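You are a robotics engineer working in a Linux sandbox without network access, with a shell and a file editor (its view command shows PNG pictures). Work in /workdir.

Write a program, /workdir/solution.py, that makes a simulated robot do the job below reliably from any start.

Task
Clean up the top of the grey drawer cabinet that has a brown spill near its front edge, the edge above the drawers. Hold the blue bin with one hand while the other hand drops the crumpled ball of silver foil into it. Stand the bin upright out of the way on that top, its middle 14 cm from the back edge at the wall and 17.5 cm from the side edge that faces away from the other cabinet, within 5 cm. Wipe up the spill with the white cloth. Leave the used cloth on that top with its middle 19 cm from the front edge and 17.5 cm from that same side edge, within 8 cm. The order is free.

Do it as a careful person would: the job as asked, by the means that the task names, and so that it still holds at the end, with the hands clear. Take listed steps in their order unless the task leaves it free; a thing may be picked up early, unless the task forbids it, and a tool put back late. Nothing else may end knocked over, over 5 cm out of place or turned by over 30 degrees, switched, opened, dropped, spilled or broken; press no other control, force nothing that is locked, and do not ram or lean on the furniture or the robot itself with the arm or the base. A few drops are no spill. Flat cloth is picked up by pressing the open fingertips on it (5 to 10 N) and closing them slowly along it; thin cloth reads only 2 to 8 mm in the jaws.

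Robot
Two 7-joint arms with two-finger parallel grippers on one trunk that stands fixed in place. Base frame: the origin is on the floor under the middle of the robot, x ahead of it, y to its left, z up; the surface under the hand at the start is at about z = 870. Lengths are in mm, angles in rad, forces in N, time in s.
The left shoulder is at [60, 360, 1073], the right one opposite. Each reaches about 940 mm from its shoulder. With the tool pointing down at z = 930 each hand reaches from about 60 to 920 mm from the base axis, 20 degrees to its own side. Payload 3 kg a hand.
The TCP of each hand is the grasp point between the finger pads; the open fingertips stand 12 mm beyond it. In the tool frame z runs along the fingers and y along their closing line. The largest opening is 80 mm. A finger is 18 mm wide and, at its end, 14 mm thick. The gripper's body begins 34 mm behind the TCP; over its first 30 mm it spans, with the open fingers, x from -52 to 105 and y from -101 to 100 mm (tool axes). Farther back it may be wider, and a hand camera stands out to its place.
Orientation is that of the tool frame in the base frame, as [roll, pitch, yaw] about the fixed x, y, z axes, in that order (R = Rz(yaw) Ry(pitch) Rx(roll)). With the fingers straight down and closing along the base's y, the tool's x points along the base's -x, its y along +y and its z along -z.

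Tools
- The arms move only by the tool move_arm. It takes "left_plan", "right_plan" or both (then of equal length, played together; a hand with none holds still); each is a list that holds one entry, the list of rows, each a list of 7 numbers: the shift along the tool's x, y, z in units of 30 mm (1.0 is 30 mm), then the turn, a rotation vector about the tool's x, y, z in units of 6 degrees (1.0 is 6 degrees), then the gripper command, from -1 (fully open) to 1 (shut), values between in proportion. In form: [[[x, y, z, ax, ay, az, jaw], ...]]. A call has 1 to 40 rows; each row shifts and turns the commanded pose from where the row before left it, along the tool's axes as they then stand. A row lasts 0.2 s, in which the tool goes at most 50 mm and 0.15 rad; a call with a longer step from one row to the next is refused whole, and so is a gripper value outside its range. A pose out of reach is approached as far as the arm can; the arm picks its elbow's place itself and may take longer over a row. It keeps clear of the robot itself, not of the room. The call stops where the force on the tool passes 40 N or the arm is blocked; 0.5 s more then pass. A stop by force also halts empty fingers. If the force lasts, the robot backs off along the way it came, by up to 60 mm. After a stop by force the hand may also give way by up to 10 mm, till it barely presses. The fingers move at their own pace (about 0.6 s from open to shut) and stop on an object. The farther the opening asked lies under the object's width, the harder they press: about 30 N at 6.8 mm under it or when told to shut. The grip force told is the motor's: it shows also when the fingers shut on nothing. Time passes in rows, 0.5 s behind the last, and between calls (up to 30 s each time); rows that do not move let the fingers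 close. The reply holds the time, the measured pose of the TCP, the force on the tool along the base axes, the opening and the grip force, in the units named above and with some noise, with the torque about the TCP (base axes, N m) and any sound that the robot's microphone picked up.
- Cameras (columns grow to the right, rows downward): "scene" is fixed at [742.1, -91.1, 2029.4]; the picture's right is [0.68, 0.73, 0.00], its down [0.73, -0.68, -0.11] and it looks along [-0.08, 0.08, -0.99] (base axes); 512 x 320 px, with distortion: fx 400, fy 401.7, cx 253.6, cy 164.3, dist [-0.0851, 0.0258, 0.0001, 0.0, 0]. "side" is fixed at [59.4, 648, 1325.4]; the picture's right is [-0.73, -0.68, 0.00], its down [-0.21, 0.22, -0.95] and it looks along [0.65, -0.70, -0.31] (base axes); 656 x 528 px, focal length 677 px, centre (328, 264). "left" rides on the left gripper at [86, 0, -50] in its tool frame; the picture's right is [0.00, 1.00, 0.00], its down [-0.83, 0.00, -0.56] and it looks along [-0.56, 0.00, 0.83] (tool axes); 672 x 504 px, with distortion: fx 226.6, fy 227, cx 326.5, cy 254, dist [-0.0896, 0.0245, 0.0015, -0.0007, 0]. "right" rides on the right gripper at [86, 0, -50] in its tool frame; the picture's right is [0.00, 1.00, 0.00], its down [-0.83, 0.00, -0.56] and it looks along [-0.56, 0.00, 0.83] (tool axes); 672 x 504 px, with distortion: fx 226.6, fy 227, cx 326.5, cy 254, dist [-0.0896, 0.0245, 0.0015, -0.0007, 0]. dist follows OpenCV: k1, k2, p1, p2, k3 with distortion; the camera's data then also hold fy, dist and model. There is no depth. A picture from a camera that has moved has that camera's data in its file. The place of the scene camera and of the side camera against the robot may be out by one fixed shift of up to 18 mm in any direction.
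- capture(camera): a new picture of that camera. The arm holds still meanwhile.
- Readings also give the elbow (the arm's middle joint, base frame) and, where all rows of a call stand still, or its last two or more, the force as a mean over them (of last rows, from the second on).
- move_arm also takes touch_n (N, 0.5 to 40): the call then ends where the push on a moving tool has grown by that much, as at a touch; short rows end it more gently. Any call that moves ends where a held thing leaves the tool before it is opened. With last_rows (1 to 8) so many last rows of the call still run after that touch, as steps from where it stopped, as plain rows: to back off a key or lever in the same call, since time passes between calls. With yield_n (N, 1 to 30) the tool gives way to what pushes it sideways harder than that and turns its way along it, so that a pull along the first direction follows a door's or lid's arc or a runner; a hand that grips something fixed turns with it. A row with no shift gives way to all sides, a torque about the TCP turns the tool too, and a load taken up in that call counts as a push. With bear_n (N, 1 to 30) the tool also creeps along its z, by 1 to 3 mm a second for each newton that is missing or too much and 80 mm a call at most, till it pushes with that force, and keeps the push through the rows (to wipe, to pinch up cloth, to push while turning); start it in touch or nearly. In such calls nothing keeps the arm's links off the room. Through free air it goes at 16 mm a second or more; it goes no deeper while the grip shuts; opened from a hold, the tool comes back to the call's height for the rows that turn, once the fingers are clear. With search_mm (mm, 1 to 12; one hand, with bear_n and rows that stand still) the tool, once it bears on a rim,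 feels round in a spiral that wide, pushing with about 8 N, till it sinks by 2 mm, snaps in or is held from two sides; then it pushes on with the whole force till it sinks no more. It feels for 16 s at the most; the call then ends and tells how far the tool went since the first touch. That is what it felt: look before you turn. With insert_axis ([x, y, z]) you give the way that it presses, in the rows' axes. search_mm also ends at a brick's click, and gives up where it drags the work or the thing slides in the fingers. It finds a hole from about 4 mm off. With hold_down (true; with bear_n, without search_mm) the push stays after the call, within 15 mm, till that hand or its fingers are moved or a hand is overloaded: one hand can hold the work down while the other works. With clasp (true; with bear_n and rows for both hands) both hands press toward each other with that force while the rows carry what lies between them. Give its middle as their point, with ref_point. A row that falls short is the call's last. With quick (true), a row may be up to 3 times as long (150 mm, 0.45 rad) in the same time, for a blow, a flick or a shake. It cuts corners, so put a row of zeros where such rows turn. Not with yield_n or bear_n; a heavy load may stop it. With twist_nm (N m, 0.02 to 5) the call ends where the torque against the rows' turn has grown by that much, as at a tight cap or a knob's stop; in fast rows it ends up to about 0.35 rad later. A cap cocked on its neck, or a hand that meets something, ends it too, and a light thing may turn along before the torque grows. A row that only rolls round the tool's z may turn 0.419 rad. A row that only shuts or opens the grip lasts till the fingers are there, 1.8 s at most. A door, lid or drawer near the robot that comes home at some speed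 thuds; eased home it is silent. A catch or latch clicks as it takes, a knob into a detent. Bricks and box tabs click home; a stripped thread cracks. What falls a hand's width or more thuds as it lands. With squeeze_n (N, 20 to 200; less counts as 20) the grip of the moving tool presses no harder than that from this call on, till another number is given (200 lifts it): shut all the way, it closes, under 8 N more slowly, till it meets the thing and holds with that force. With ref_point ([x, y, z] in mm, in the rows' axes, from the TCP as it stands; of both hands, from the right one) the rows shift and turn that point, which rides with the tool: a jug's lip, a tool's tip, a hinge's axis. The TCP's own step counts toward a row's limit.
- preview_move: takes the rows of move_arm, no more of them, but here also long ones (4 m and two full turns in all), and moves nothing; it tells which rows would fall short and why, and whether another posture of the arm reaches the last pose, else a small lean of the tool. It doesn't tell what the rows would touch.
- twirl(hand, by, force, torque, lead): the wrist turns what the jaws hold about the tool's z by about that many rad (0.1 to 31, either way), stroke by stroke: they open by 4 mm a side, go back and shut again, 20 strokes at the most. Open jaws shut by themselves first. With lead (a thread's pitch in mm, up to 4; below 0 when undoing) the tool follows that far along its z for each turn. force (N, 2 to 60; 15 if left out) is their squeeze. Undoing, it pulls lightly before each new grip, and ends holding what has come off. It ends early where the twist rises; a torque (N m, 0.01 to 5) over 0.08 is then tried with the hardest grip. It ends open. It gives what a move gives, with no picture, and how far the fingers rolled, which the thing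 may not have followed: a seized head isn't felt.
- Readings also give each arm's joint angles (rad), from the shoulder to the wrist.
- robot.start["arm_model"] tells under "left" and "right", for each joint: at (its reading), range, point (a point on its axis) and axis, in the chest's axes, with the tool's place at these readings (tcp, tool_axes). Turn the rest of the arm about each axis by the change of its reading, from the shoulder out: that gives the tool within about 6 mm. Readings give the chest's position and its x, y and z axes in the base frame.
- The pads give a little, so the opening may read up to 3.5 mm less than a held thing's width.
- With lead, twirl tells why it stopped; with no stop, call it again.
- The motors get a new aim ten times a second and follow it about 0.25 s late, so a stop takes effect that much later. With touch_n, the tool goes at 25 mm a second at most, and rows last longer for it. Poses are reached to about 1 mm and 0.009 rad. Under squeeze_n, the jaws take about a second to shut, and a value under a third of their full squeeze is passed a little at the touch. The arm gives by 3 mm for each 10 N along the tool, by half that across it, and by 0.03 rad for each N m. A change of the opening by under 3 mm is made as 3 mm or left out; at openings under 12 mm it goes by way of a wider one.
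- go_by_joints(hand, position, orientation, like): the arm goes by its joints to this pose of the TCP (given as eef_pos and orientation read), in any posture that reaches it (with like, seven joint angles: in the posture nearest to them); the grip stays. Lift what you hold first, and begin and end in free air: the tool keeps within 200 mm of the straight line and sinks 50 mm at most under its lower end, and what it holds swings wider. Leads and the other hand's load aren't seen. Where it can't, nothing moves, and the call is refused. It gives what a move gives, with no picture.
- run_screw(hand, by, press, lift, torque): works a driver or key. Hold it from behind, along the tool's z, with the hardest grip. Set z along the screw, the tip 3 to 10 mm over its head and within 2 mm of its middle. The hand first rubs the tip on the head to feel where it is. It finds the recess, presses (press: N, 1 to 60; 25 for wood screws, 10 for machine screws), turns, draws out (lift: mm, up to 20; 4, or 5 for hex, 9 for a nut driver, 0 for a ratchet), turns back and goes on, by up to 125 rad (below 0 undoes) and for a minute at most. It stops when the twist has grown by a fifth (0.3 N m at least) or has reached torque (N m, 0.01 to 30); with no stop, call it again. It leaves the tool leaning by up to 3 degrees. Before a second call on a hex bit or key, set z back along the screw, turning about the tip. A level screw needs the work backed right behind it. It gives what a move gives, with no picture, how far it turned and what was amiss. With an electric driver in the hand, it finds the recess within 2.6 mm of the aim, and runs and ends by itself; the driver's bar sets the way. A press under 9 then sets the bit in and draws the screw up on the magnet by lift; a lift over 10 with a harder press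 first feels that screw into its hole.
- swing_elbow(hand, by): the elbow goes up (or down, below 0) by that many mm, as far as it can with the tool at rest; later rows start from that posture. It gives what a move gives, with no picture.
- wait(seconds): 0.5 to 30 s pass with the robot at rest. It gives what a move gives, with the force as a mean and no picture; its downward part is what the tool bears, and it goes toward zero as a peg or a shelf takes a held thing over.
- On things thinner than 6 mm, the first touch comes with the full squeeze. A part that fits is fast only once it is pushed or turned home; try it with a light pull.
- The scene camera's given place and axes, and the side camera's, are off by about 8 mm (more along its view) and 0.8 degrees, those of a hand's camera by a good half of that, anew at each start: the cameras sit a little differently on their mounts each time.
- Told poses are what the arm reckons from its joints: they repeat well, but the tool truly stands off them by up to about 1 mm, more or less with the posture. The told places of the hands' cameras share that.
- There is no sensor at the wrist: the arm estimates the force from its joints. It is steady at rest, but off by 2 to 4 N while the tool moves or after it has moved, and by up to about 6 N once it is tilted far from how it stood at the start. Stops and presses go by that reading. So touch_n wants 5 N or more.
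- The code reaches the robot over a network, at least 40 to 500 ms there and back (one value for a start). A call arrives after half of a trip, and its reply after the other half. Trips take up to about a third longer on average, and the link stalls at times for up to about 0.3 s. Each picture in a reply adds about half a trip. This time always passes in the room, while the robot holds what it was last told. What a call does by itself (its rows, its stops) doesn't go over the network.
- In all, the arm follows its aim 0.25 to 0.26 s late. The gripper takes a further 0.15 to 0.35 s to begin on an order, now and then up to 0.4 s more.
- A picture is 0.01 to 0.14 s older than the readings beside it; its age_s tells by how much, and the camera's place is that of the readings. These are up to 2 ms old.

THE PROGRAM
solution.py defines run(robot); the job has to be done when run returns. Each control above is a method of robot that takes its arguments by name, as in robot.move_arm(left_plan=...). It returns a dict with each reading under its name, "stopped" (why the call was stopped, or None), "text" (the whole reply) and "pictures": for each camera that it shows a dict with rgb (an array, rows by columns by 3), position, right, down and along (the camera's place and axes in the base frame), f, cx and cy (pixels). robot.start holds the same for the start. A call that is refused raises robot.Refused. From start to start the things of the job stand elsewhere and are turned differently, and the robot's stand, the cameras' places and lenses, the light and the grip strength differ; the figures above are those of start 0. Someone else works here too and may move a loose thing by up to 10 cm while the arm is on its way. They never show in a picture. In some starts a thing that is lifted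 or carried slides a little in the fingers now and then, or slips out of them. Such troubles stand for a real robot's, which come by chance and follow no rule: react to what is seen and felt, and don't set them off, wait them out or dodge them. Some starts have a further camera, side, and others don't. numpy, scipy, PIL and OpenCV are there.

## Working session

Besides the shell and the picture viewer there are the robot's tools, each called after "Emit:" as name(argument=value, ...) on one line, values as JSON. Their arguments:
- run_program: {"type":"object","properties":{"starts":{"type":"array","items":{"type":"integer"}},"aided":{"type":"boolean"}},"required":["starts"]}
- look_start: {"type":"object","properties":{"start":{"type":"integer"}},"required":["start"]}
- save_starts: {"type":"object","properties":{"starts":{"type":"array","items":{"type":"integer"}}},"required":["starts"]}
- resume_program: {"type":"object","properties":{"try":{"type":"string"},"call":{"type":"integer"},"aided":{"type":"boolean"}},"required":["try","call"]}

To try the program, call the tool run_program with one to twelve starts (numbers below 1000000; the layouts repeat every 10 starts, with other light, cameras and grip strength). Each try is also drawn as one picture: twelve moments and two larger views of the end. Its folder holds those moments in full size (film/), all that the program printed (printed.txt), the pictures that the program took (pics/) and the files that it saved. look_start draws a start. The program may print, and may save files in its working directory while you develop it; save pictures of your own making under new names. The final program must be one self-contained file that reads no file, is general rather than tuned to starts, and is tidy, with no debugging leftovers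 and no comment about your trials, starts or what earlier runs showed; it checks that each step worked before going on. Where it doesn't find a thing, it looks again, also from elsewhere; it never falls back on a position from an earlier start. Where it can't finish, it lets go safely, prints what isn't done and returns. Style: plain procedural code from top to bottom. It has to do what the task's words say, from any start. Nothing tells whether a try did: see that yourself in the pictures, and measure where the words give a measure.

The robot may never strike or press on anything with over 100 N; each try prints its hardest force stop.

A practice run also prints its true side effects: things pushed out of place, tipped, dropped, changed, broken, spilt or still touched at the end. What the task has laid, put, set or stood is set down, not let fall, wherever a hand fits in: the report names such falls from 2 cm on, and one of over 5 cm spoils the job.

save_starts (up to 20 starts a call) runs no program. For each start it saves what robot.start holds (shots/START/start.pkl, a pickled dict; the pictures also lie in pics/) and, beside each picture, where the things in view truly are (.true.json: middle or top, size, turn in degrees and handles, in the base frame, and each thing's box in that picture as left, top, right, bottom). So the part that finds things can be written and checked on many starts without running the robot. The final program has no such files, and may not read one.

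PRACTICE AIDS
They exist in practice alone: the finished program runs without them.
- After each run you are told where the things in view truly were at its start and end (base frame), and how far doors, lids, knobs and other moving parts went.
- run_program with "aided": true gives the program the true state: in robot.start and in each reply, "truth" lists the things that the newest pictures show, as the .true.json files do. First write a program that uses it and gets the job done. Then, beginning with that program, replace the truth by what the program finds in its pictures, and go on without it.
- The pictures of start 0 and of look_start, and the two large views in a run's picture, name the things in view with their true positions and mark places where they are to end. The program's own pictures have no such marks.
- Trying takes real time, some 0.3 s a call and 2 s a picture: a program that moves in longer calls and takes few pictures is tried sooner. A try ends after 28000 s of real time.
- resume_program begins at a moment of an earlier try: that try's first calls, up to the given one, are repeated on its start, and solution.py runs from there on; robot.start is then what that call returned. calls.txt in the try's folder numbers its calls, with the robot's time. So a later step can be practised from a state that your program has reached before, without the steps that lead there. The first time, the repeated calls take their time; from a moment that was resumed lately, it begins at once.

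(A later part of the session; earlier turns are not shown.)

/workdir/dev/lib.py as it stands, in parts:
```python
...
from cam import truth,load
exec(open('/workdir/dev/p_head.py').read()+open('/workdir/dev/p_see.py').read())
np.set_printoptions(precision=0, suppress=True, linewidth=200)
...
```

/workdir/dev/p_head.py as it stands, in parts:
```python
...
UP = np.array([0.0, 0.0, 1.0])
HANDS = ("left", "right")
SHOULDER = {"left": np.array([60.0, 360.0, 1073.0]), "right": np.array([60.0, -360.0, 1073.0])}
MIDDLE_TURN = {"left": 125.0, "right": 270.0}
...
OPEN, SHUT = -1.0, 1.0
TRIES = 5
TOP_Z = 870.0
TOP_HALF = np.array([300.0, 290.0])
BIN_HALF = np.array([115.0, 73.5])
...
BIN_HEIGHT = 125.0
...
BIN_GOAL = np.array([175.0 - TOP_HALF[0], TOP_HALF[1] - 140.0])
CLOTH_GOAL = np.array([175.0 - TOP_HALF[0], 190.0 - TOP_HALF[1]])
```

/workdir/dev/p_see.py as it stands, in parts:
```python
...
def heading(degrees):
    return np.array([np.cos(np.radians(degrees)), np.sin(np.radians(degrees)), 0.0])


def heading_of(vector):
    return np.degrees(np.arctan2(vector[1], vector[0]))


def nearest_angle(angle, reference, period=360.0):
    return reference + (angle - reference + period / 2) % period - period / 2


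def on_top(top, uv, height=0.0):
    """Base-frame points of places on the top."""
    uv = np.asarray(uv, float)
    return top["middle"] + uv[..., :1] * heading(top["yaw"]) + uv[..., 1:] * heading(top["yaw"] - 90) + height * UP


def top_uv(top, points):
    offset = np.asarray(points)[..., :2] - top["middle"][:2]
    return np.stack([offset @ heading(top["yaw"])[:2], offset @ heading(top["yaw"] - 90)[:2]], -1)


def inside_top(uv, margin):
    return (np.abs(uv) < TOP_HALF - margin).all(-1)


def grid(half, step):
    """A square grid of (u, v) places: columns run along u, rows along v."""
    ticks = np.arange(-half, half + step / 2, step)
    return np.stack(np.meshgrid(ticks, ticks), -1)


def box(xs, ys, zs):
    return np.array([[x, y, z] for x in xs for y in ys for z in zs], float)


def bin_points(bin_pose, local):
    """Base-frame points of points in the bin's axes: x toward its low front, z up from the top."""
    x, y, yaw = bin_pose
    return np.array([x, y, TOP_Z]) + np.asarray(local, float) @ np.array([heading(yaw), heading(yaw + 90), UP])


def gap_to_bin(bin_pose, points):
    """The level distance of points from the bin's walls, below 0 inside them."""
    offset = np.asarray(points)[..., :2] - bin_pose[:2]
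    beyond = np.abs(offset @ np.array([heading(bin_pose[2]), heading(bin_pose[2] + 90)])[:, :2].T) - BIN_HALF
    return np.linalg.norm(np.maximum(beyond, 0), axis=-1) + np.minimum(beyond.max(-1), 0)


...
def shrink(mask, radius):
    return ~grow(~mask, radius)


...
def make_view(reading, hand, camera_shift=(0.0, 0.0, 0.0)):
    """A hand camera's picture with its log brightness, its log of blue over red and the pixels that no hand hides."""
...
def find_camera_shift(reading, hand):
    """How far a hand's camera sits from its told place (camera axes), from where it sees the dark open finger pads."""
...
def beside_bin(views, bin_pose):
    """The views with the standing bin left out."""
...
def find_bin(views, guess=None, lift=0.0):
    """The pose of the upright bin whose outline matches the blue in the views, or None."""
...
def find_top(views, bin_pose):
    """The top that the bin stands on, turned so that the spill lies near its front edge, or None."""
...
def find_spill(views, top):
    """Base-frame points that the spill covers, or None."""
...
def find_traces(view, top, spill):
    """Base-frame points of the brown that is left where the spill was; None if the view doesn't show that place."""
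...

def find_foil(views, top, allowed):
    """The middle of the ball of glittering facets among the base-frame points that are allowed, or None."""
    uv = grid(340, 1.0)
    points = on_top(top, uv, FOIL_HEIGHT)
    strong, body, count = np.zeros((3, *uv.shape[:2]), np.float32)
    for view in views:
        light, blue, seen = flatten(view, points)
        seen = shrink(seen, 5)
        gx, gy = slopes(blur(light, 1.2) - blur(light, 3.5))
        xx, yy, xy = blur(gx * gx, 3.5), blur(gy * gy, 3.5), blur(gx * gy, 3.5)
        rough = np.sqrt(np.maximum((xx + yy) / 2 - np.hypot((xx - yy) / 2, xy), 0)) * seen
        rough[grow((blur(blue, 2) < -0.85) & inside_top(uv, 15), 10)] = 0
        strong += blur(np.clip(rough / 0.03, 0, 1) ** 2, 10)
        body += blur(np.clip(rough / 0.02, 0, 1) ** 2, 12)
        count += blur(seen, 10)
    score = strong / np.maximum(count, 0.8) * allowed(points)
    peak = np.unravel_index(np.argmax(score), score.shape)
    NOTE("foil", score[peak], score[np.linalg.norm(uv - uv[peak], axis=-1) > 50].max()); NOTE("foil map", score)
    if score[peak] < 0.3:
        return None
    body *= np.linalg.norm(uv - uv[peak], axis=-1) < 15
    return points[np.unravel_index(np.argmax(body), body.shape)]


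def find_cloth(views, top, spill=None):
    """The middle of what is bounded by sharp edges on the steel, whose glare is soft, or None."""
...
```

View /workdir/view/a.png

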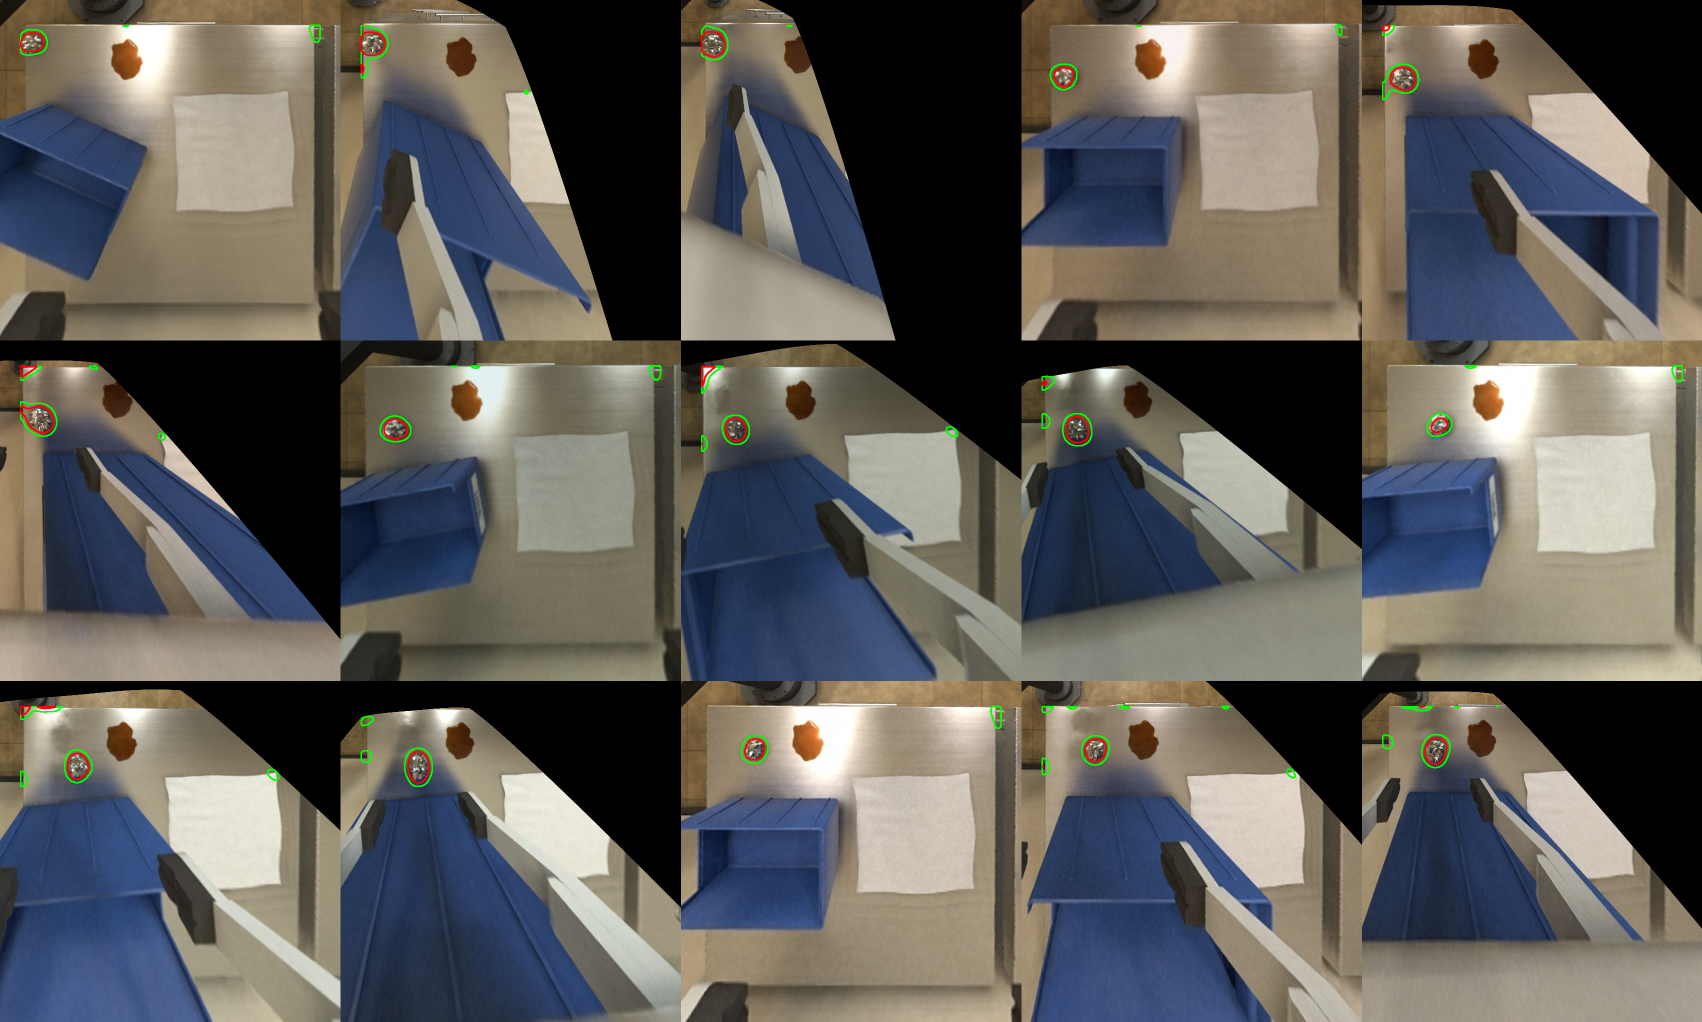

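```bash
cd /workdir; python3 - <<'E'
s=open('dev/p_see.py').read()
s=s.replace('''        seen = shrink(seen, 5)
        gx, gy''','''        seen = shrink(seen, 5) & inside_top(uv, 2)
        gx, gy''')
s=s.replace('''    uv = grid(340, 1.0)
    points''','''    uv = grid(320, 1.0)
    points''')
s=s.replace('''score = strong / np.maximum(count, 0.8) * allowed(points)''','''score = strong / np.maximum(count, 0.9) * (allowed(points) & inside_top(uv, 12))''')
s=s.replace('def find_foil(views, top, allowed):','def find_foil(views, top, allowed, least):').replace('if score[peak] < 0.3:','if score[peak] < least:')
open('dev/p_see.py','w').write(s)
s=open('dev/p_head.py').read()
s=s.rstrip('\n')+'''
MEETING = np.array([-140.0, 20.0])
ASIDE = np.array([120.0, -100.0])
PARKING = {"left": ((170, -220), 380, 90), "right": ((-400, 30), 380, 180)}
LOOKOUTS = {"left": [((60, -180), 380, 90), ((-120, -150), 300, 90), ((120, -120), 300, 30), ((-200, -120), 250, 60)],
            "right": [((-215, 10), 380, 180), ((-250, -120), 330, 170), ((-200, 60), 250, 230)]}

SAFE_Z = TOP_Z + BIN_HEIGHT + 45
BIN_GRIP_Z = TOP_Z + BIN_HEIGHT - 18
BIN_LIFT = 40.0
FOIL_GRIP_Z = TOP_Z + 17
TOUCH_Z = TOP_Z + 13

'''
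open('dev/p_head.py','w').write(s)
E
cat > dev/p_act.py <<'E'

# ---------------------------------------------------------------- moving and looking

def hand_pose(point, turn, lean=0.0):
    """A pose whose body leans by that much toward the camera's side."""
    return np.array([*point, turn, *(lean * heading(turn))[:2]], float)


def at_height(pose, z):
    return np.array([*pose[:2], z, *pose[3:]])


def raised(pose, height):
    return at_height(pose, pose[2] + height)


def pose_over(job, hand, uv, height, turn):
    """A reachable pose over a place on the top, its turn counted from u."""
    top = job["top"]
    return within_reach(hand, hand_pose(on_top(top, uv, height), nearest_angle(top["yaw"] + turn, MIDDLE_TURN[hand])))


def tool_axes(pose):
    return Rotation.from_rotvec([-pose[5], pose[4], 0], degrees=True) * Rotation.from_euler("xyz", [180, 0, pose[3]], degrees=True)


def pose_now(job, hand):
    axes = Rotation.from_euler("xyz", job["reading"][hand + "_orientation"])
    back = -axes.apply(UP)
    lean = back[:2] * np.degrees(np.arccos(min(back[2], 1.0))) / max(np.linalg.norm(back[:2]), 1e-9)
    upright = Rotation.from_rotvec([lean[1], -lean[0], 0], degrees=True) * axes
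    turn = nearest_angle(heading_of(upright.apply([1, 0, 0])), MIDDLE_TURN[hand])
    return np.array([*job["reading"][hand + "_eef_pos"], turn, *lean])


def is_near(pose, other, mm, degrees):
    return np.linalg.norm(pose[:3] - other[:3]) < mm and np.linalg.norm(pose[3:] - other[3:]) < degrees


def in_reach(hand, pose):
    """Whether the wrist, 207 mm behind the TCP and 88 mm off the tool's axis, stays within the arm's length."""
    axis = tool_axes(pose).apply(UP)
    to_shoulder = SHOULDER[hand] - pose[:3] + 207 * axis
    along = to_shoulder @ axis
    return np.hypot(along, np.linalg.norm(to_shoulder - along * axis) - 88) < 703


def within_reach(hand, pose):
    """The pose, drawn level toward the shoulder as far as the reach requires."""
    pose = pose.copy()
    while not in_reach(hand, pose):
        pose[:2] += 3 * heading(heading_of(SHOULDER[hand] - pose[:3]))[:2]
    return pose


def clearance(job, pose):
    """How far an open hand in this pose stays from the standing bin."""
    shell = np.vstack([box(np.linspace(-52, 105, 7), np.linspace(-101, 101, 9), (-34, -70, -105)), box((-9, 9), (-54, 0, 54), (12,))])
    points = tool_axes(pose).apply(shell) + pose[:3]
    return np.maximum(gap_to_bin(job["bin"], points), points[:, 2] - TOP_Z - BIN_HEIGHT).min()


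def play(job, hand, rows, **options):
    """Send rows to one hand; False if the robot stopped them."""
    for first in range(0, len(rows), 40):
        job["reading"] = job["robot"].move_arm(**{hand + "_plan": [rows[first:first + 40]]}, **options)
        if job["reading"]["stopped"]:
            return False
    return True


def move(job, hand, *poses, step=40.0, **options):
    """Go through poses along straight lines; True if the hand arrived."""
    rows = []
    corners = [pose_now(job, hand), *poses]
    for start, end in zip(corners, corners[1:]):
        count = np.ceil(max(np.linalg.norm(end[:3] - start[:3]) / step, np.linalg.norm(end[3:] - start[3:]) / min(7.0, step / 3)))
        stations = np.linspace(start, end, int(count) + 1)
        for before, after in zip(stations, stations[1:]):
            inverse = tool_axes(before).inv()
            row = [*inverse.apply(after[:3] - before[:3]) / 30, *(inverse * tool_axes(after)).as_rotvec(degrees=True) / 6]
            rows.append([float(number) for number in row] + [job["jaw"][hand]])
    return play(job, hand, rows, **options) and is_near(pose_now(job, hand), poses[-1], 8, 4)


def travel(job, hand, goal):
    """Take an empty hand to a pose, above the bin's height unless it is nearly there."""
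    now = pose_now(job, hand)
    if is_near(at_height(now, goal[2]), goal, 30, 10):
        return move(job, hand, goal)
    above = [within_reach(hand, at_height(pose, max(pose[2], SAFE_Z))) for pose in (now, goal)]
    return move(job, hand, *above, goal)


def park(job, hand):
    goal = pose_over(job, hand, *PARKING[hand])
    if not is_near(pose_now(job, hand), goal, 10, 5):
        travel(job, hand, goal)
    if job["jaw"][hand] != OPEN:
        set_jaw(job, hand, OPEN)


def set_jaw(job, hand, jaw, **options):
    job["jaw"][hand] = jaw
    play(job, hand, [[0.0] * 6 + [jaw]], **options)


def lower(job, hand, touch_z):
    """Lower a hand until it meets the top, which is expected at touch_z; gives the height at which it stopped."""
    for _ in range(4):
        before = pose_now(job, hand)
        if move(job, hand, at_height(before, touch_z - 8), step=4, touch_n=6):
            break
        z = pose_now(job, hand)[2]
        if z < touch_z + 4 or before[2] - z < 4:
            break
    return pose_now(job, hand)[2]


def holds(job, hand):
    return job["jaw"][hand] == SHUT and job["reading"][hand + "_grip_width"] > 0.8


def look(job, hand):
    pictures = job["robot"].capture(camera=hand)["pictures"]
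    return make_view({**job["reading"], "pictures": pictures}, hand, job["camera_shift"][hand])


def look_past_bin(job, hand):
    """A view of the top beside the bin, whose place is taken afresh where the view shows it well."""
    view = look(job, hand)
    seen = find_bin([view], job["bin"]) if pose_now(job, hand)[2] > SAFE_Z + 50 else None
    if seen is not None:
        job["bin"] = seen
    return beside_bin([view], job["bin"])


def search(job, hand, finder, first=0):
    """Go from one lookout to the next until finder gives something."""
    lookouts = LOOKOUTS[hand]
    for k in range(first, first + len(lookouts)):
        travel(job, hand, pose_over(job, hand, *lookouts[k % len(lookouts)]))
        found = finder()
        if found is not None:
            return found
    return None


def choose_grip(job, point, leeway):
    """The plainest reachable pose of the left hand within leeway of a point that keeps off the bin and the spill, or None."""
    usual = nearest_angle(job["top"]["yaw"] + 90, MIDDLE_TURN["left"])
    offsets = [np.zeros(3)] + [length * heading(way) for length in np.arange(20, leeway + 1, 20) for way in range(0, 360, 30)]
    options = [(np.linalg.norm(offset) + abs(turn) / 3 + 2 * lean, hand_pose(point + offset, usual + turn, lean))
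               for offset in offsets for turn in range(-135, 136, 15) for lean in (0, 6, 12)]
    wet = []
    for _, pose in sorted(options, key=lambda option: option[0]):
        if in_reach("left", raised(pose, 40)) and clearance(job, pose) > 15:
            tips = tool_axes(pose).apply(box((0,), (-47, 47), (12,))) + pose[:3]
            if np.linalg.norm(tips[:, None] - job["spill"], axis=-1).min() > 18:
                return pose
            wet.append(pose)
    return wet[0] if wet else None


def carry_low(job, goal):
    """Carry what the left hand holds close over the top, or over the bin where that stands in the way."""
    now = pose_now(job, "left")
    way = [at_height(now, goal[2]), goal]
    if min(clearance(job, pose) for pose in np.linspace(*way, 20)) < 10:
        way = [within_reach("left", at_height(pose, SAFE_Z + 20)) for pose in way] + [goal]
    return move(job, "left", *way, step=18) and holds(job, "left")


# ---------------------------------------------------------------- the survey

def survey(job):
    """Find the top and the bin, the spill and the foil on it, shifting both hands for other views if need be."""
    views = [make_view(job["reading"], hand, job["camera_shift"][hand]) for hand in HANDS]
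    home = {hand: pose_now(job, hand) for hand in HANDS}
    for shift in ([-80, 0, 40], [40, 80, 40], [40, -80, 40], None):
        job["bin"] = find_bin(views)
        if job["bin"] is not None:
            views = beside_bin(views, job["bin"])
            job["top"] = find_top(views, job["bin"])
        if job["top"] is not None:
            job["spill"] = find_spill(views, job["top"])
            job["foil"] = find_foil(views, job["top"], lambda points: gap_to_bin(job["bin"], points) > 0, 0.25)
        if job["spill"] is not None or shift is None:
            return job["spill"] is not None
        for hand in HANDS:
            move(job, hand, within_reach(hand, home[hand] + [*shift, 0, 0, 0]))
        views = [look(job, hand) for hand in HANDS]


# ---------------------------------------------------------------- the bin

def bin_grip(middle, turn, z):
    """The right hand's pose on the middle of the long wall that has the bin on its -y side."""
    return hand_pose([*(middle[:2] + BIN_HALF[1] * heading(turn - 90)[:2]), z], turn)


def grip_on_standing_bin(job, turn_before=255.0):
    turn = nearest_angle(job["bin"][2], 0.8 * 255 + 0.2 * turn_before, 180)
    return bin_grip(job["bin"], turn, BIN_GRIP_Z)


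def note_held_bin(job, turn_before):
    pose = pose_now(job, "right")
    middle = pose[:3] + BIN_HALF[1] * heading(pose[3] + 90)
    job["bin"] = np.array([*middle[:2], nearest_angle(pose[3], job["bin"][2] + pose[3] - turn_before, 180)])


def hover_over_bin(job):
    """Bring the open right hand over the bin's wall, following the bin if it has moved; gives the grip and the view."""
    grip = grip_on_standing_bin(job, pose_now(job, "right")[3])
    for _ in range(TRIES):
        travel(job, "right", within_reach("right", raised(grip, 70) + [*(25 * heading(grip[3] + 90)), 0, 0, 0]))
        if job["jaw"]["right"] != OPEN:
            set_jaw(job, "right", OPEN)
        view = look(job, "right")
        seen = find_bin([view], job["bin"])
        settled = seen is not None
        if seen is None:
            seen = search(job, "right", lambda: find_bin([look(job, "right")]))
        if seen is None:
            break
        job["bin"] = seen
        aimed, grip = grip, grip_on_standing_bin(job, grip[3])
        if settled and is_near(aimed, grip, 20, 8):
            return grip, view
    return None, None


def take_bin(job):
    grip, _ = hover_over_bin(job)
    if grip is None:
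        return False
    grip = within_reach("right", grip)
    if move(job, "right", raised(grip, 40)) and move(job, "right", grip, step=5, touch_n=10):
        set_jaw(job, "right", SHUT, squeeze_n=200)
        if holds(job, "right") and job["reading"]["right_grip_width"] < 10:
            return True
        set_jaw(job, "right", OPEN)
    move(job, "right", at_height(pose_now(job, "right"), BIN_GRIP_Z + 45), step=15)
    return False


def bring_bin(job, uv, turn):
    """Hold the bin a little above a place on the top, turned from u by that much, taking it again if it slips."""
    turn = nearest_angle(job["top"]["yaw"] + turn, MIDDLE_TURN["right"])
    for _ in range(TRIES):
        if holds(job, "right") or take_bin(job):
            now = pose_now(job, "right")
            note_held_bin(job, now[3])
            stations = np.linspace([*job["bin"][:2], now[3]], [*on_top(job["top"], uv)[:2], turn], 4)
            way = [within_reach("right", bin_grip(station, station[2], BIN_GRIP_Z + BIN_LIFT)) for station in stations]
            arrived = move(job, "right", *way, step=14)
            note_held_bin(job, now[3])
            if arrived and holds(job, "right"):
                return True
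    return False


def set_bin_down(job):
    lower(job, "right", BIN_GRIP_Z)
    set_jaw(job, "right", OPEN)
    move(job, "right", within_reach("right", at_height(pose_now(job, "right"), BIN_GRIP_Z + 45)), step=15)


def stand_bin(job, uv):
    """Stand the bin at a place, along u; gives the view from above it, or None if it isn't there."""
    for attempt in range(TRIES):
        if holds(job, "right") or np.linalg.norm(top_uv(job["top"], job["bin"]) - uv) > 25:
            if bring_bin(job, uv, 180):
                set_bin_down(job)
        if holds(job, "right"):
            set_bin_down(job)
        _, view = hover_over_bin(job)
        if view is not None and np.linalg.norm(top_uv(job["top"], job["bin"]) - uv) < (25 if attempt < 2 else 42):
            return view
    return None


def foil_in_bin(job, view):
    """Whether the foil shows on the bin's floor, in this view from above or from farther along the bin."""
    pose = pose_now(job, "right")
    for shift in (-60, 40, None):
        if find_foil([view], job["top"], lambda points: gap_to_bin(job["bin"], points) < -14, 0.5) is not None:
            return True
        if shift is not None:
            move(job, "right", within_reach("right", pose + [*(shift * heading(pose[3])), 0, 0, 0]))
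            view = look(job, "right")
    return False


# ---------------------------------------------------------------- the foil

def spot_foil(job, least, around=None):
    """Where the left camera sees the foil beside the bin, anywhere or near a point; None if it doesn't."""
    def allowed(points):
        close = True if around is None else np.linalg.norm(points - around, axis=-1) < 140
        return (gap_to_bin(job["bin"], points) > 10) & close
    return find_foil(look_past_bin(job, "left"), job["top"], allowed, least)


def take_foil(job, attempt):
    if attempt or job["foil"] is None:
        job["foil"] = search(job, "left", lambda: spot_foil(job, 0.35), attempt - 1)
    aimed = None
    for height in (130, 50, 50, 50, 50):
        grip = None if job["foil"] is None else choose_grip(job, np.array([*job["foil"][:2], FOIL_GRIP_Z]), 0)
        if grip is None:
            return False
        if aimed is not None and is_near(raised(grip, 50), aimed, 10, 20):
            grip[3:] = aimed[3:]
            break
        aimed = within_reach("left", raised(grip, height))
        travel(job, "left", aimed)
        job["foil"] = spot_foil(job, 0.6, job["foil"])
    else:
        return False
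    if move(job, "left", raised(grip, 35), step=15) and move(job, "left", grip, step=5, touch_n=8):
        set_jaw(job, "left", SHUT, squeeze_n=20)
        if job["reading"]["left_grip_width"] > 18:
            return True
        set_jaw(job, "left", OPEN)
    return False


def drop_foil(job):
    """Bring the bin and the gripped foil together and let the foil go just over the rim; True if it was let go."""
    top = job["top"]
    turn = nearest_angle(top["yaw"] + 50, MIDDLE_TURN["left"])
    toward_left = heading(turn)
    waiting = within_reach("left", hand_pose(on_top(top, MEETING, FOIL_GRIP_Z + 14 - TOP_Z) + 230 * toward_left, turn))
    if not carry_low(job, waiting):
        return False
    for _ in range(TRIES):
        if not (bring_bin(job, MEETING, 230) and holds(job, "left")):
            return False
        rim = bin_points(job["bin"], [0, 0, BIN_HEIGHT + BIN_LIFT]) + 5 * heading(turn - 90)
        ready = hand_pose(rim + 185 * toward_left + 35 * UP, turn, 25)
        if not move(job, "left", raised(waiting, 30), ready, step=25):
            return False
        seen = find_bin([look(job, "left")], job["bin"], BIN_LIFT) if holds(job, "right") else None
        NOTE("held bin off", None if seen is None else seen - job["bin"])
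        askew = seen is not None and np.linalg.norm(seen[:2] - job["bin"][:2]) > 25
        over = hand_pose(rim + 72 * toward_left + 20 * UP, turn, 25)
        if holds(job, "right") and not askew and move(job, "left", over, step=18) and holds(job, "right"):
            set_jaw(job, "left", -0.7)
            move(job, "left", ready)
            return True
        if not (holds(job, "left") and move(job, "left", ready, raised(waiting, 30), waiting, step=25)):
            return False
        if holds(job, "right"):
            set_bin_down(job)
    return False


def lay_down(job):
    """Set down what the left hand holds where it is, open, and draw the fingers up out of it."""
    now = pose_now(job, "left")
    lower(job, "left", FOIL_GRIP_Z if job["reading"]["left_grip_width"] > 25 else TOUCH_Z)
    set_jaw(job, "left", OPEN)
    move(job, "left", within_reach("left", at_height(now, TOP_Z + 90)), step=12)


def clear_foil_away(job):
    """Get the foil into the bin; the bin first goes out of the left hand's way."""
    for attempt in range(TRIES + 1):
        park(job, "left")
        spots = [BIN_GOAL, np.array([-175.0, -10.0])]
        if job["foil"] is not None:
            spots.sort(key=lambda uv: -min(gap_to_bin(np.array([*on_top(job["top"], uv)[:2], job["top"]["yaw"]]), job["foil"]), 70))
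        view = stand_bin(job, spots[0])
        if attempt and view is not None and foil_in_bin(job, view):
            return True
        if attempt == TRIES:
            return False
        park(job, "right")
        if take_foil(job, attempt):
            drop_foil(job)
            job["foil"] = None
            if holds(job, "left"):
                lay_down(job)


# ---------------------------------------------------------------- the cloth

def spot_cloth(job):
    return find_cloth(look_past_bin(job, "left"), job["top"], None if job["wiped"] else job["spill"])


def take_cloth(job, attempt):
    """Pinch the cloth up near its middle, and note how far from it."""
    park(job, "left")
    cloth = search(job, "left", lambda: spot_cloth(job), attempt)
    for _ in range(3):
        grip = None if cloth is None else choose_grip(job, cloth + (TOUCH_Z - TOP_Z) * UP, 60)
        if grip is None:
            return False
        travel(job, "left", within_reach("left", raised(grip, 150)))
        aimed, cloth = cloth, spot_cloth(job)
        if cloth is not None and np.linalg.norm(cloth - aimed) < 35:
            break
    else:
        return False
    if not move(job, "left", raised(grip, 40), raised(grip, 25), step=30):
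        return False
    lower(job, "left", TOUCH_Z)
    job["jaw"]["left"] = SHUT
    closing = [OPEN] * 3 + np.linspace(OPEN, SHUT, 16).tolist() + [SHUT] * 3
    play(job, "left", [[0.0] * 6 + [jaw] for jaw in closing], bear_n=7, squeeze_n=200)
    return move(job, "left", within_reach("left", raised(grip, 60)), step=15) and holds(job, "left")


def rub(job, dirt):
    """Wipe to and fro along u, in lanes that cover the dirt; True if the cloth stayed in the fingers."""
    uv = top_uv(job["top"], dirt)
    (u_low, v_low), (u_high, v_high) = uv.min(0), uv.max(0)
    margin = min(8, (v_high - v_low) / 2)
    lanes = np.linspace(v_low + margin, v_high - margin, max(2, int(np.ceil((v_high - v_low) / 20))))
    ends = [u_high + 40, u_low - 40]
    corners = [(u, max(v, 25 - TOP_HALF[1])) for k, v in enumerate(lanes) for u in ends[::(-1) ** k]]
    if not carry_low(job, pose_over(job, "left", corners[0], 50, 90)):
        return False
    height = lower(job, "left", TOUCH_Z) - TOP_Z
    move(job, "left", *[pose_over(job, "left", corner, height, 90) for corner in corners[1:]], step=16, bear_n=7)
    return not job["reading"]["stopped"] and holds(job, "left")


def remaining_dirt(job):
    """The brown that the right camera finds where the spill was, from two sides of the glare; None if it can't see there."""
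    middle = top_uv(job["top"], job["spill"].mean(0))
    found = []
    for offset, height in (((-60, 20), 150), ((-130, 40), 110)):
        travel(job, "right", pose_over(job, "right", middle + offset, height, 170))
        found.append(find_traces(look(job, "right"), job["top"], job["spill"]))
    park(job, "right")
    found = [points for points in found if points is not None]
    return np.vstack(found) if found else None


def wipe_up(job):
    dirt = job["spill"]
    for attempt in range(TRIES + 1):
        if (holds(job, "left") or take_cloth(job, attempt)) and rub(job, dirt):
            job["wiped"] = True
            if carry_low(job, pose_over(job, "left", ASIDE, 90, 90)):
                left_over = remaining_dirt(job)
                if left_over is not None and len(left_over) < 12:
                    return True
                dirt = job["spill"] if left_over is None else left_over
    return False


def leave_cloth(job):
    """Lay the cloth at its place and see that it lies there, shifting it if it doesn't."""
    aim = CLOTH_GOAL.copy()
    for attempt in range(TRIES):
        if (holds(job, "left") or take_cloth(job, attempt)) and carry_low(job, pose_over(job, "left", aim, 70, 90)):
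            lay_down(job)
            cloth = search(job, "left", lambda: spot_cloth(job), 1)
            if cloth is not None:
                miss = top_uv(job["top"], cloth) - CLOTH_GOAL
                NOTE("cloth miss", miss)
                if np.linalg.norm(miss) < (45 if attempt < 2 else 65):
                    return True
    return False


# ---------------------------------------------------------------- the job

def let_go(job):
    """Set down whatever is still held and take both hands up, clear of everything."""
    if holds(job, "right"):
        set_bin_down(job)
    if holds(job, "left"):
        lay_down(job)
    for hand in HANDS:
        park(job, hand)


def run(robot):
    job = {"robot": robot, "reading": robot.start, "jaw": {hand: OPEN for hand in HANDS},
           "camera_shift": {hand: find_camera_shift(robot.start, hand) for hand in HANDS},
           "top": None, "bin": None, "spill": None, "foil": None, "wiped": False}
    done = {"foil dropped into the bin": False, "bin stood at its place": False,
            "spill wiped up": False, "cloth laid at its place": False}
    try:
        if survey(job):
            done["foil dropped into the bin"] = clear_foil_away(job)
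            if np.linalg.norm(top_uv(job["top"], job["bin"]) - BIN_GOAL) > 25:
                stand_bin(job, BIN_GOAL)
            park(job, "right")
            done["spill wiped up"] = wipe_up(job)
            done["cloth laid at its place"] = leave_cloth(job)
            let_go(job)
            done["bin stood at its place"] = stand_bin(job, BIN_GOAL) is not None
            let_go(job)
    except robot.Refused as refusal:
        print("The robot refused a call:", refusal)
        if job["top"] is not None:
            let_go(job)
    for step, finished in done.items():
        if not finished:
            print("Not done:", step)
E
cat > dev/harness.py <<'E'

# ======== dev harness
import pickle as _pk, inspect as _ins, time as _t
np.set_printoptions(precision=0, suppress=True, linewidth=220)
_LOG = []; _F = [None]; _JOB = [None]; _K = {}
def _w(*a):
    if _F[0] is None: _F[0] = open('trace.txt', 'w')
    print(*a, file=_F[0], flush=True)
def _who():
    return '>'.join([f.function for f in _ins.stack(0)[2:9] if f.function not in ('play', 'move', '<lambda>', '_run0', 'run', 'look', '<module>', '<listcomp>', 'clear_foil_away') and f.filename == _who.__code__.co_filename][:3][::-1])
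def NOTE(k, *a):
    if k in ('cloth edges', 'foil map'): return
    _w('    #', k, *[f'{x:.2f}' if isinstance(x, (float, np.floating)) else x for x in a])
def _uv(p):
    j = _JOB[0]
    return top_uv(j['top'], np.array(p, float)) if j and j['top'] else np.array(p[:2])
class _Proxy:
    def __init__(s, r): s.r = r; s.start = r.start; s.Refused = r.Refused
    def move_arm(s, **k):
        r = s.r.move_arm(**k); h = 'left' if 'left_plan' in k else 'right'
        p = pose_now({'reading': r}, h); o = {a: b for a, b in k.items() if 'plan' not in a}
        snd = [l for l in r['text'].split('\n') if 'sound' in l.lower() or 'heard' in l.lower() or 'short' in l.lower()]
        _w(f"{r['time']:.1f} {_who()} {h[0].upper()} n={len(k[h+'_plan'][0])} {o or ''} uv={_uv(p)} z={p[2]:.0f} {p[3:]} F={np.array(r[h+'_force'])} w={r['left_grip_width']:.1f}/{r['right_grip_width']:.1f}", ('STOP ' + r['stopped']) if r['stopped'] else '', *snd)
        return r
    def capture(s, **k):
        r = s.r.capture(**k); j = _JOB[0]
        _LOG.append(dict(who=_who(), hand=k['camera'], pictures=r['pictures'], truth=r.get('truth'), reading={a: b for a, b in j['reading'].items() if a not in ('pictures', 'truth')},
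                         job={a: (b.copy() if hasattr(b, 'copy') else b) for a, b in j.items() if a not in ('robot', 'reading')}))
        _w(f"  look{len(_LOG)-1} {_who()} {k['camera']}", *[f"{t['name'].split()[-1]}={_uv(t['centre'])}{t['centre'][2]:.0f}/{t.get('yaw','')}/{t.get('tilt','')}" for t in r.get('truth') or [] if t['name'].split()[-1] in ('bin', 'wad', 'cloth')])
        return r
_run0 = run; _survey0 = survey
def survey(job):
    _JOB[0] = job; ok = _survey0(job); _w('survey', ok, job['top'], job['bin'], job['foil']); return ok
def run(robot):
    try: _run0(_Proxy(robot))
    finally: _pk.dump(_LOG, open('log.pkl', 'wb'))
E
cat > dev/build.py <<'E'
import sys,re
s=''.join(open(f'/workdir/dev/p_{n}.py').read() for n in('head','see','act'))
if sys.argv[1]=='dev': s+=open('/workdir/dev/harness.py').read()
else: s=''.join(l for l in s.splitlines(True) if not l.lstrip().startswith('NOTE('))
if len(sys.argv)>2: s+=open(sys.argv[2]).read()
compile(s,'solution.py','exec'); open('/workdir/solution.py','w').write(s); print(len(s.splitlines()),'lines')
E
python3 dev/build.py dev; python3 -m pyflakes solution.py 2>&1 | head
```

```text
938 lines
python3.13: No module named pyflakes
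```

Emit:
run_program(starts=[30,32], aided=true)

```text
start 30: the program ran to its end; ended at 186 s after 86 calls; force stops 0; side effects: none; picture: runs/009_start30/film.png
truly, at the start (base frame, mm): parts bin middle [661.0, -19.0, 932.0], turned -138.0 degrees; foil wad middle [503.0, -68.0, 883.0], turned 17.0 degrees; tool cabinet worktop top [748.0, 44.0, 870.0], turned -135.0 degrees; white lint-free cloth middle [823.0, 156.0, 871.0], its own corners [[648.0, 146.0, 873.0], [825.0, -14.0, 871.0], [989.0, 164.0, 871.0], [811.0, 324.0, 871.0]], 100% lying open
truly, at the end (base frame, mm): parts bin middle [766.0, -147.0, 933.0], turned 135.0 degrees; foil wad middle [814.0, -116.0, 887.0], turned -55.0 degrees; tool cabinet worktop top [748.0, 44.0, 870.0], turned -135.0 degrees; white lint-free cloth middle [587.0, 29.0, 884.0], its own corners [[597.0, 85.0, 870.0], [597.0, 8.0, 870.0], [618.0, 60.0, 874.0], [600.0, 75.0, 871.0]], 19% lying open; ball driver middle [962.0, 472.0, 881.0], turned 35.0 degrees
truly, parts that move: top tool cabinet drawer slides from 0 (shut) to 445 (open) mm: 0 at the start, 0 to 0 on the way, 0 at the end; second tool cabinet drawer slides from 0 (shut) to 445 (open) mm: 0 at the start, 0 to 0 on the way, 0 at the end; third tool cabinet drawer slides from 0 (shut) to 445 (open) mm: 0 at the start, 0 to 0 on the way, 0 at the end

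start 32: the program ran to its end; ended at 140 s after 70 calls; force stops 0; side effects: none; picture: runs/009_start32/film.png
truly, at the start (base frame, mm): parts bin middle [665.0, -71.0, 932.0], turned -45.0 degrees; foil wad middle [471.0, -47.0, 883.0], turned -140.0 degrees; tool cabinet worktop top [783.0, 8.0, 870.0], turned -135.0 degrees; white lint-free cloth middle [858.0, 120.0, 871.0], its own corners [[684.0, 110.0, 873.0], [860.0, -50.0, 871.0], [1024.0, 128.0, 871.0], [847.0, 288.0, 871.0]], 100% lying open
truly, at the end (base frame, mm): parts bin middle [801.0, -184.0, 933.0], turned -46.0 degrees; foil wad middle [764.0, -266.0, 887.0], turned -176.0 degrees; tool cabinet worktop top [783.0, 8.0, 870.0], turned -135.0 degrees; white lint-free cloth middle [632.0, 14.0, 879.0], its own corners [[493.0, 48.0, 872.0], [691.0, 61.0, 871.0], [756.0, -25.0, 874.0], [613.0, 122.0, 871.0]], 41% lying open
truly, parts that move: top tool cabinet drawer slides from 0 (shut) to 445 (open) mm: 0 at the start, 0 to 0 on the way, 0 at the end; second tool cabinet drawer slides from 0 (shut) to 445 (open) mm: 0 at the start, 0 to 0 on the way, 0 at the end; third tool cabinet drawer slides from 0 (shut) to 445 (open) mm: 0 at the start, 0 to 0 on the way, 0 at the end
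```

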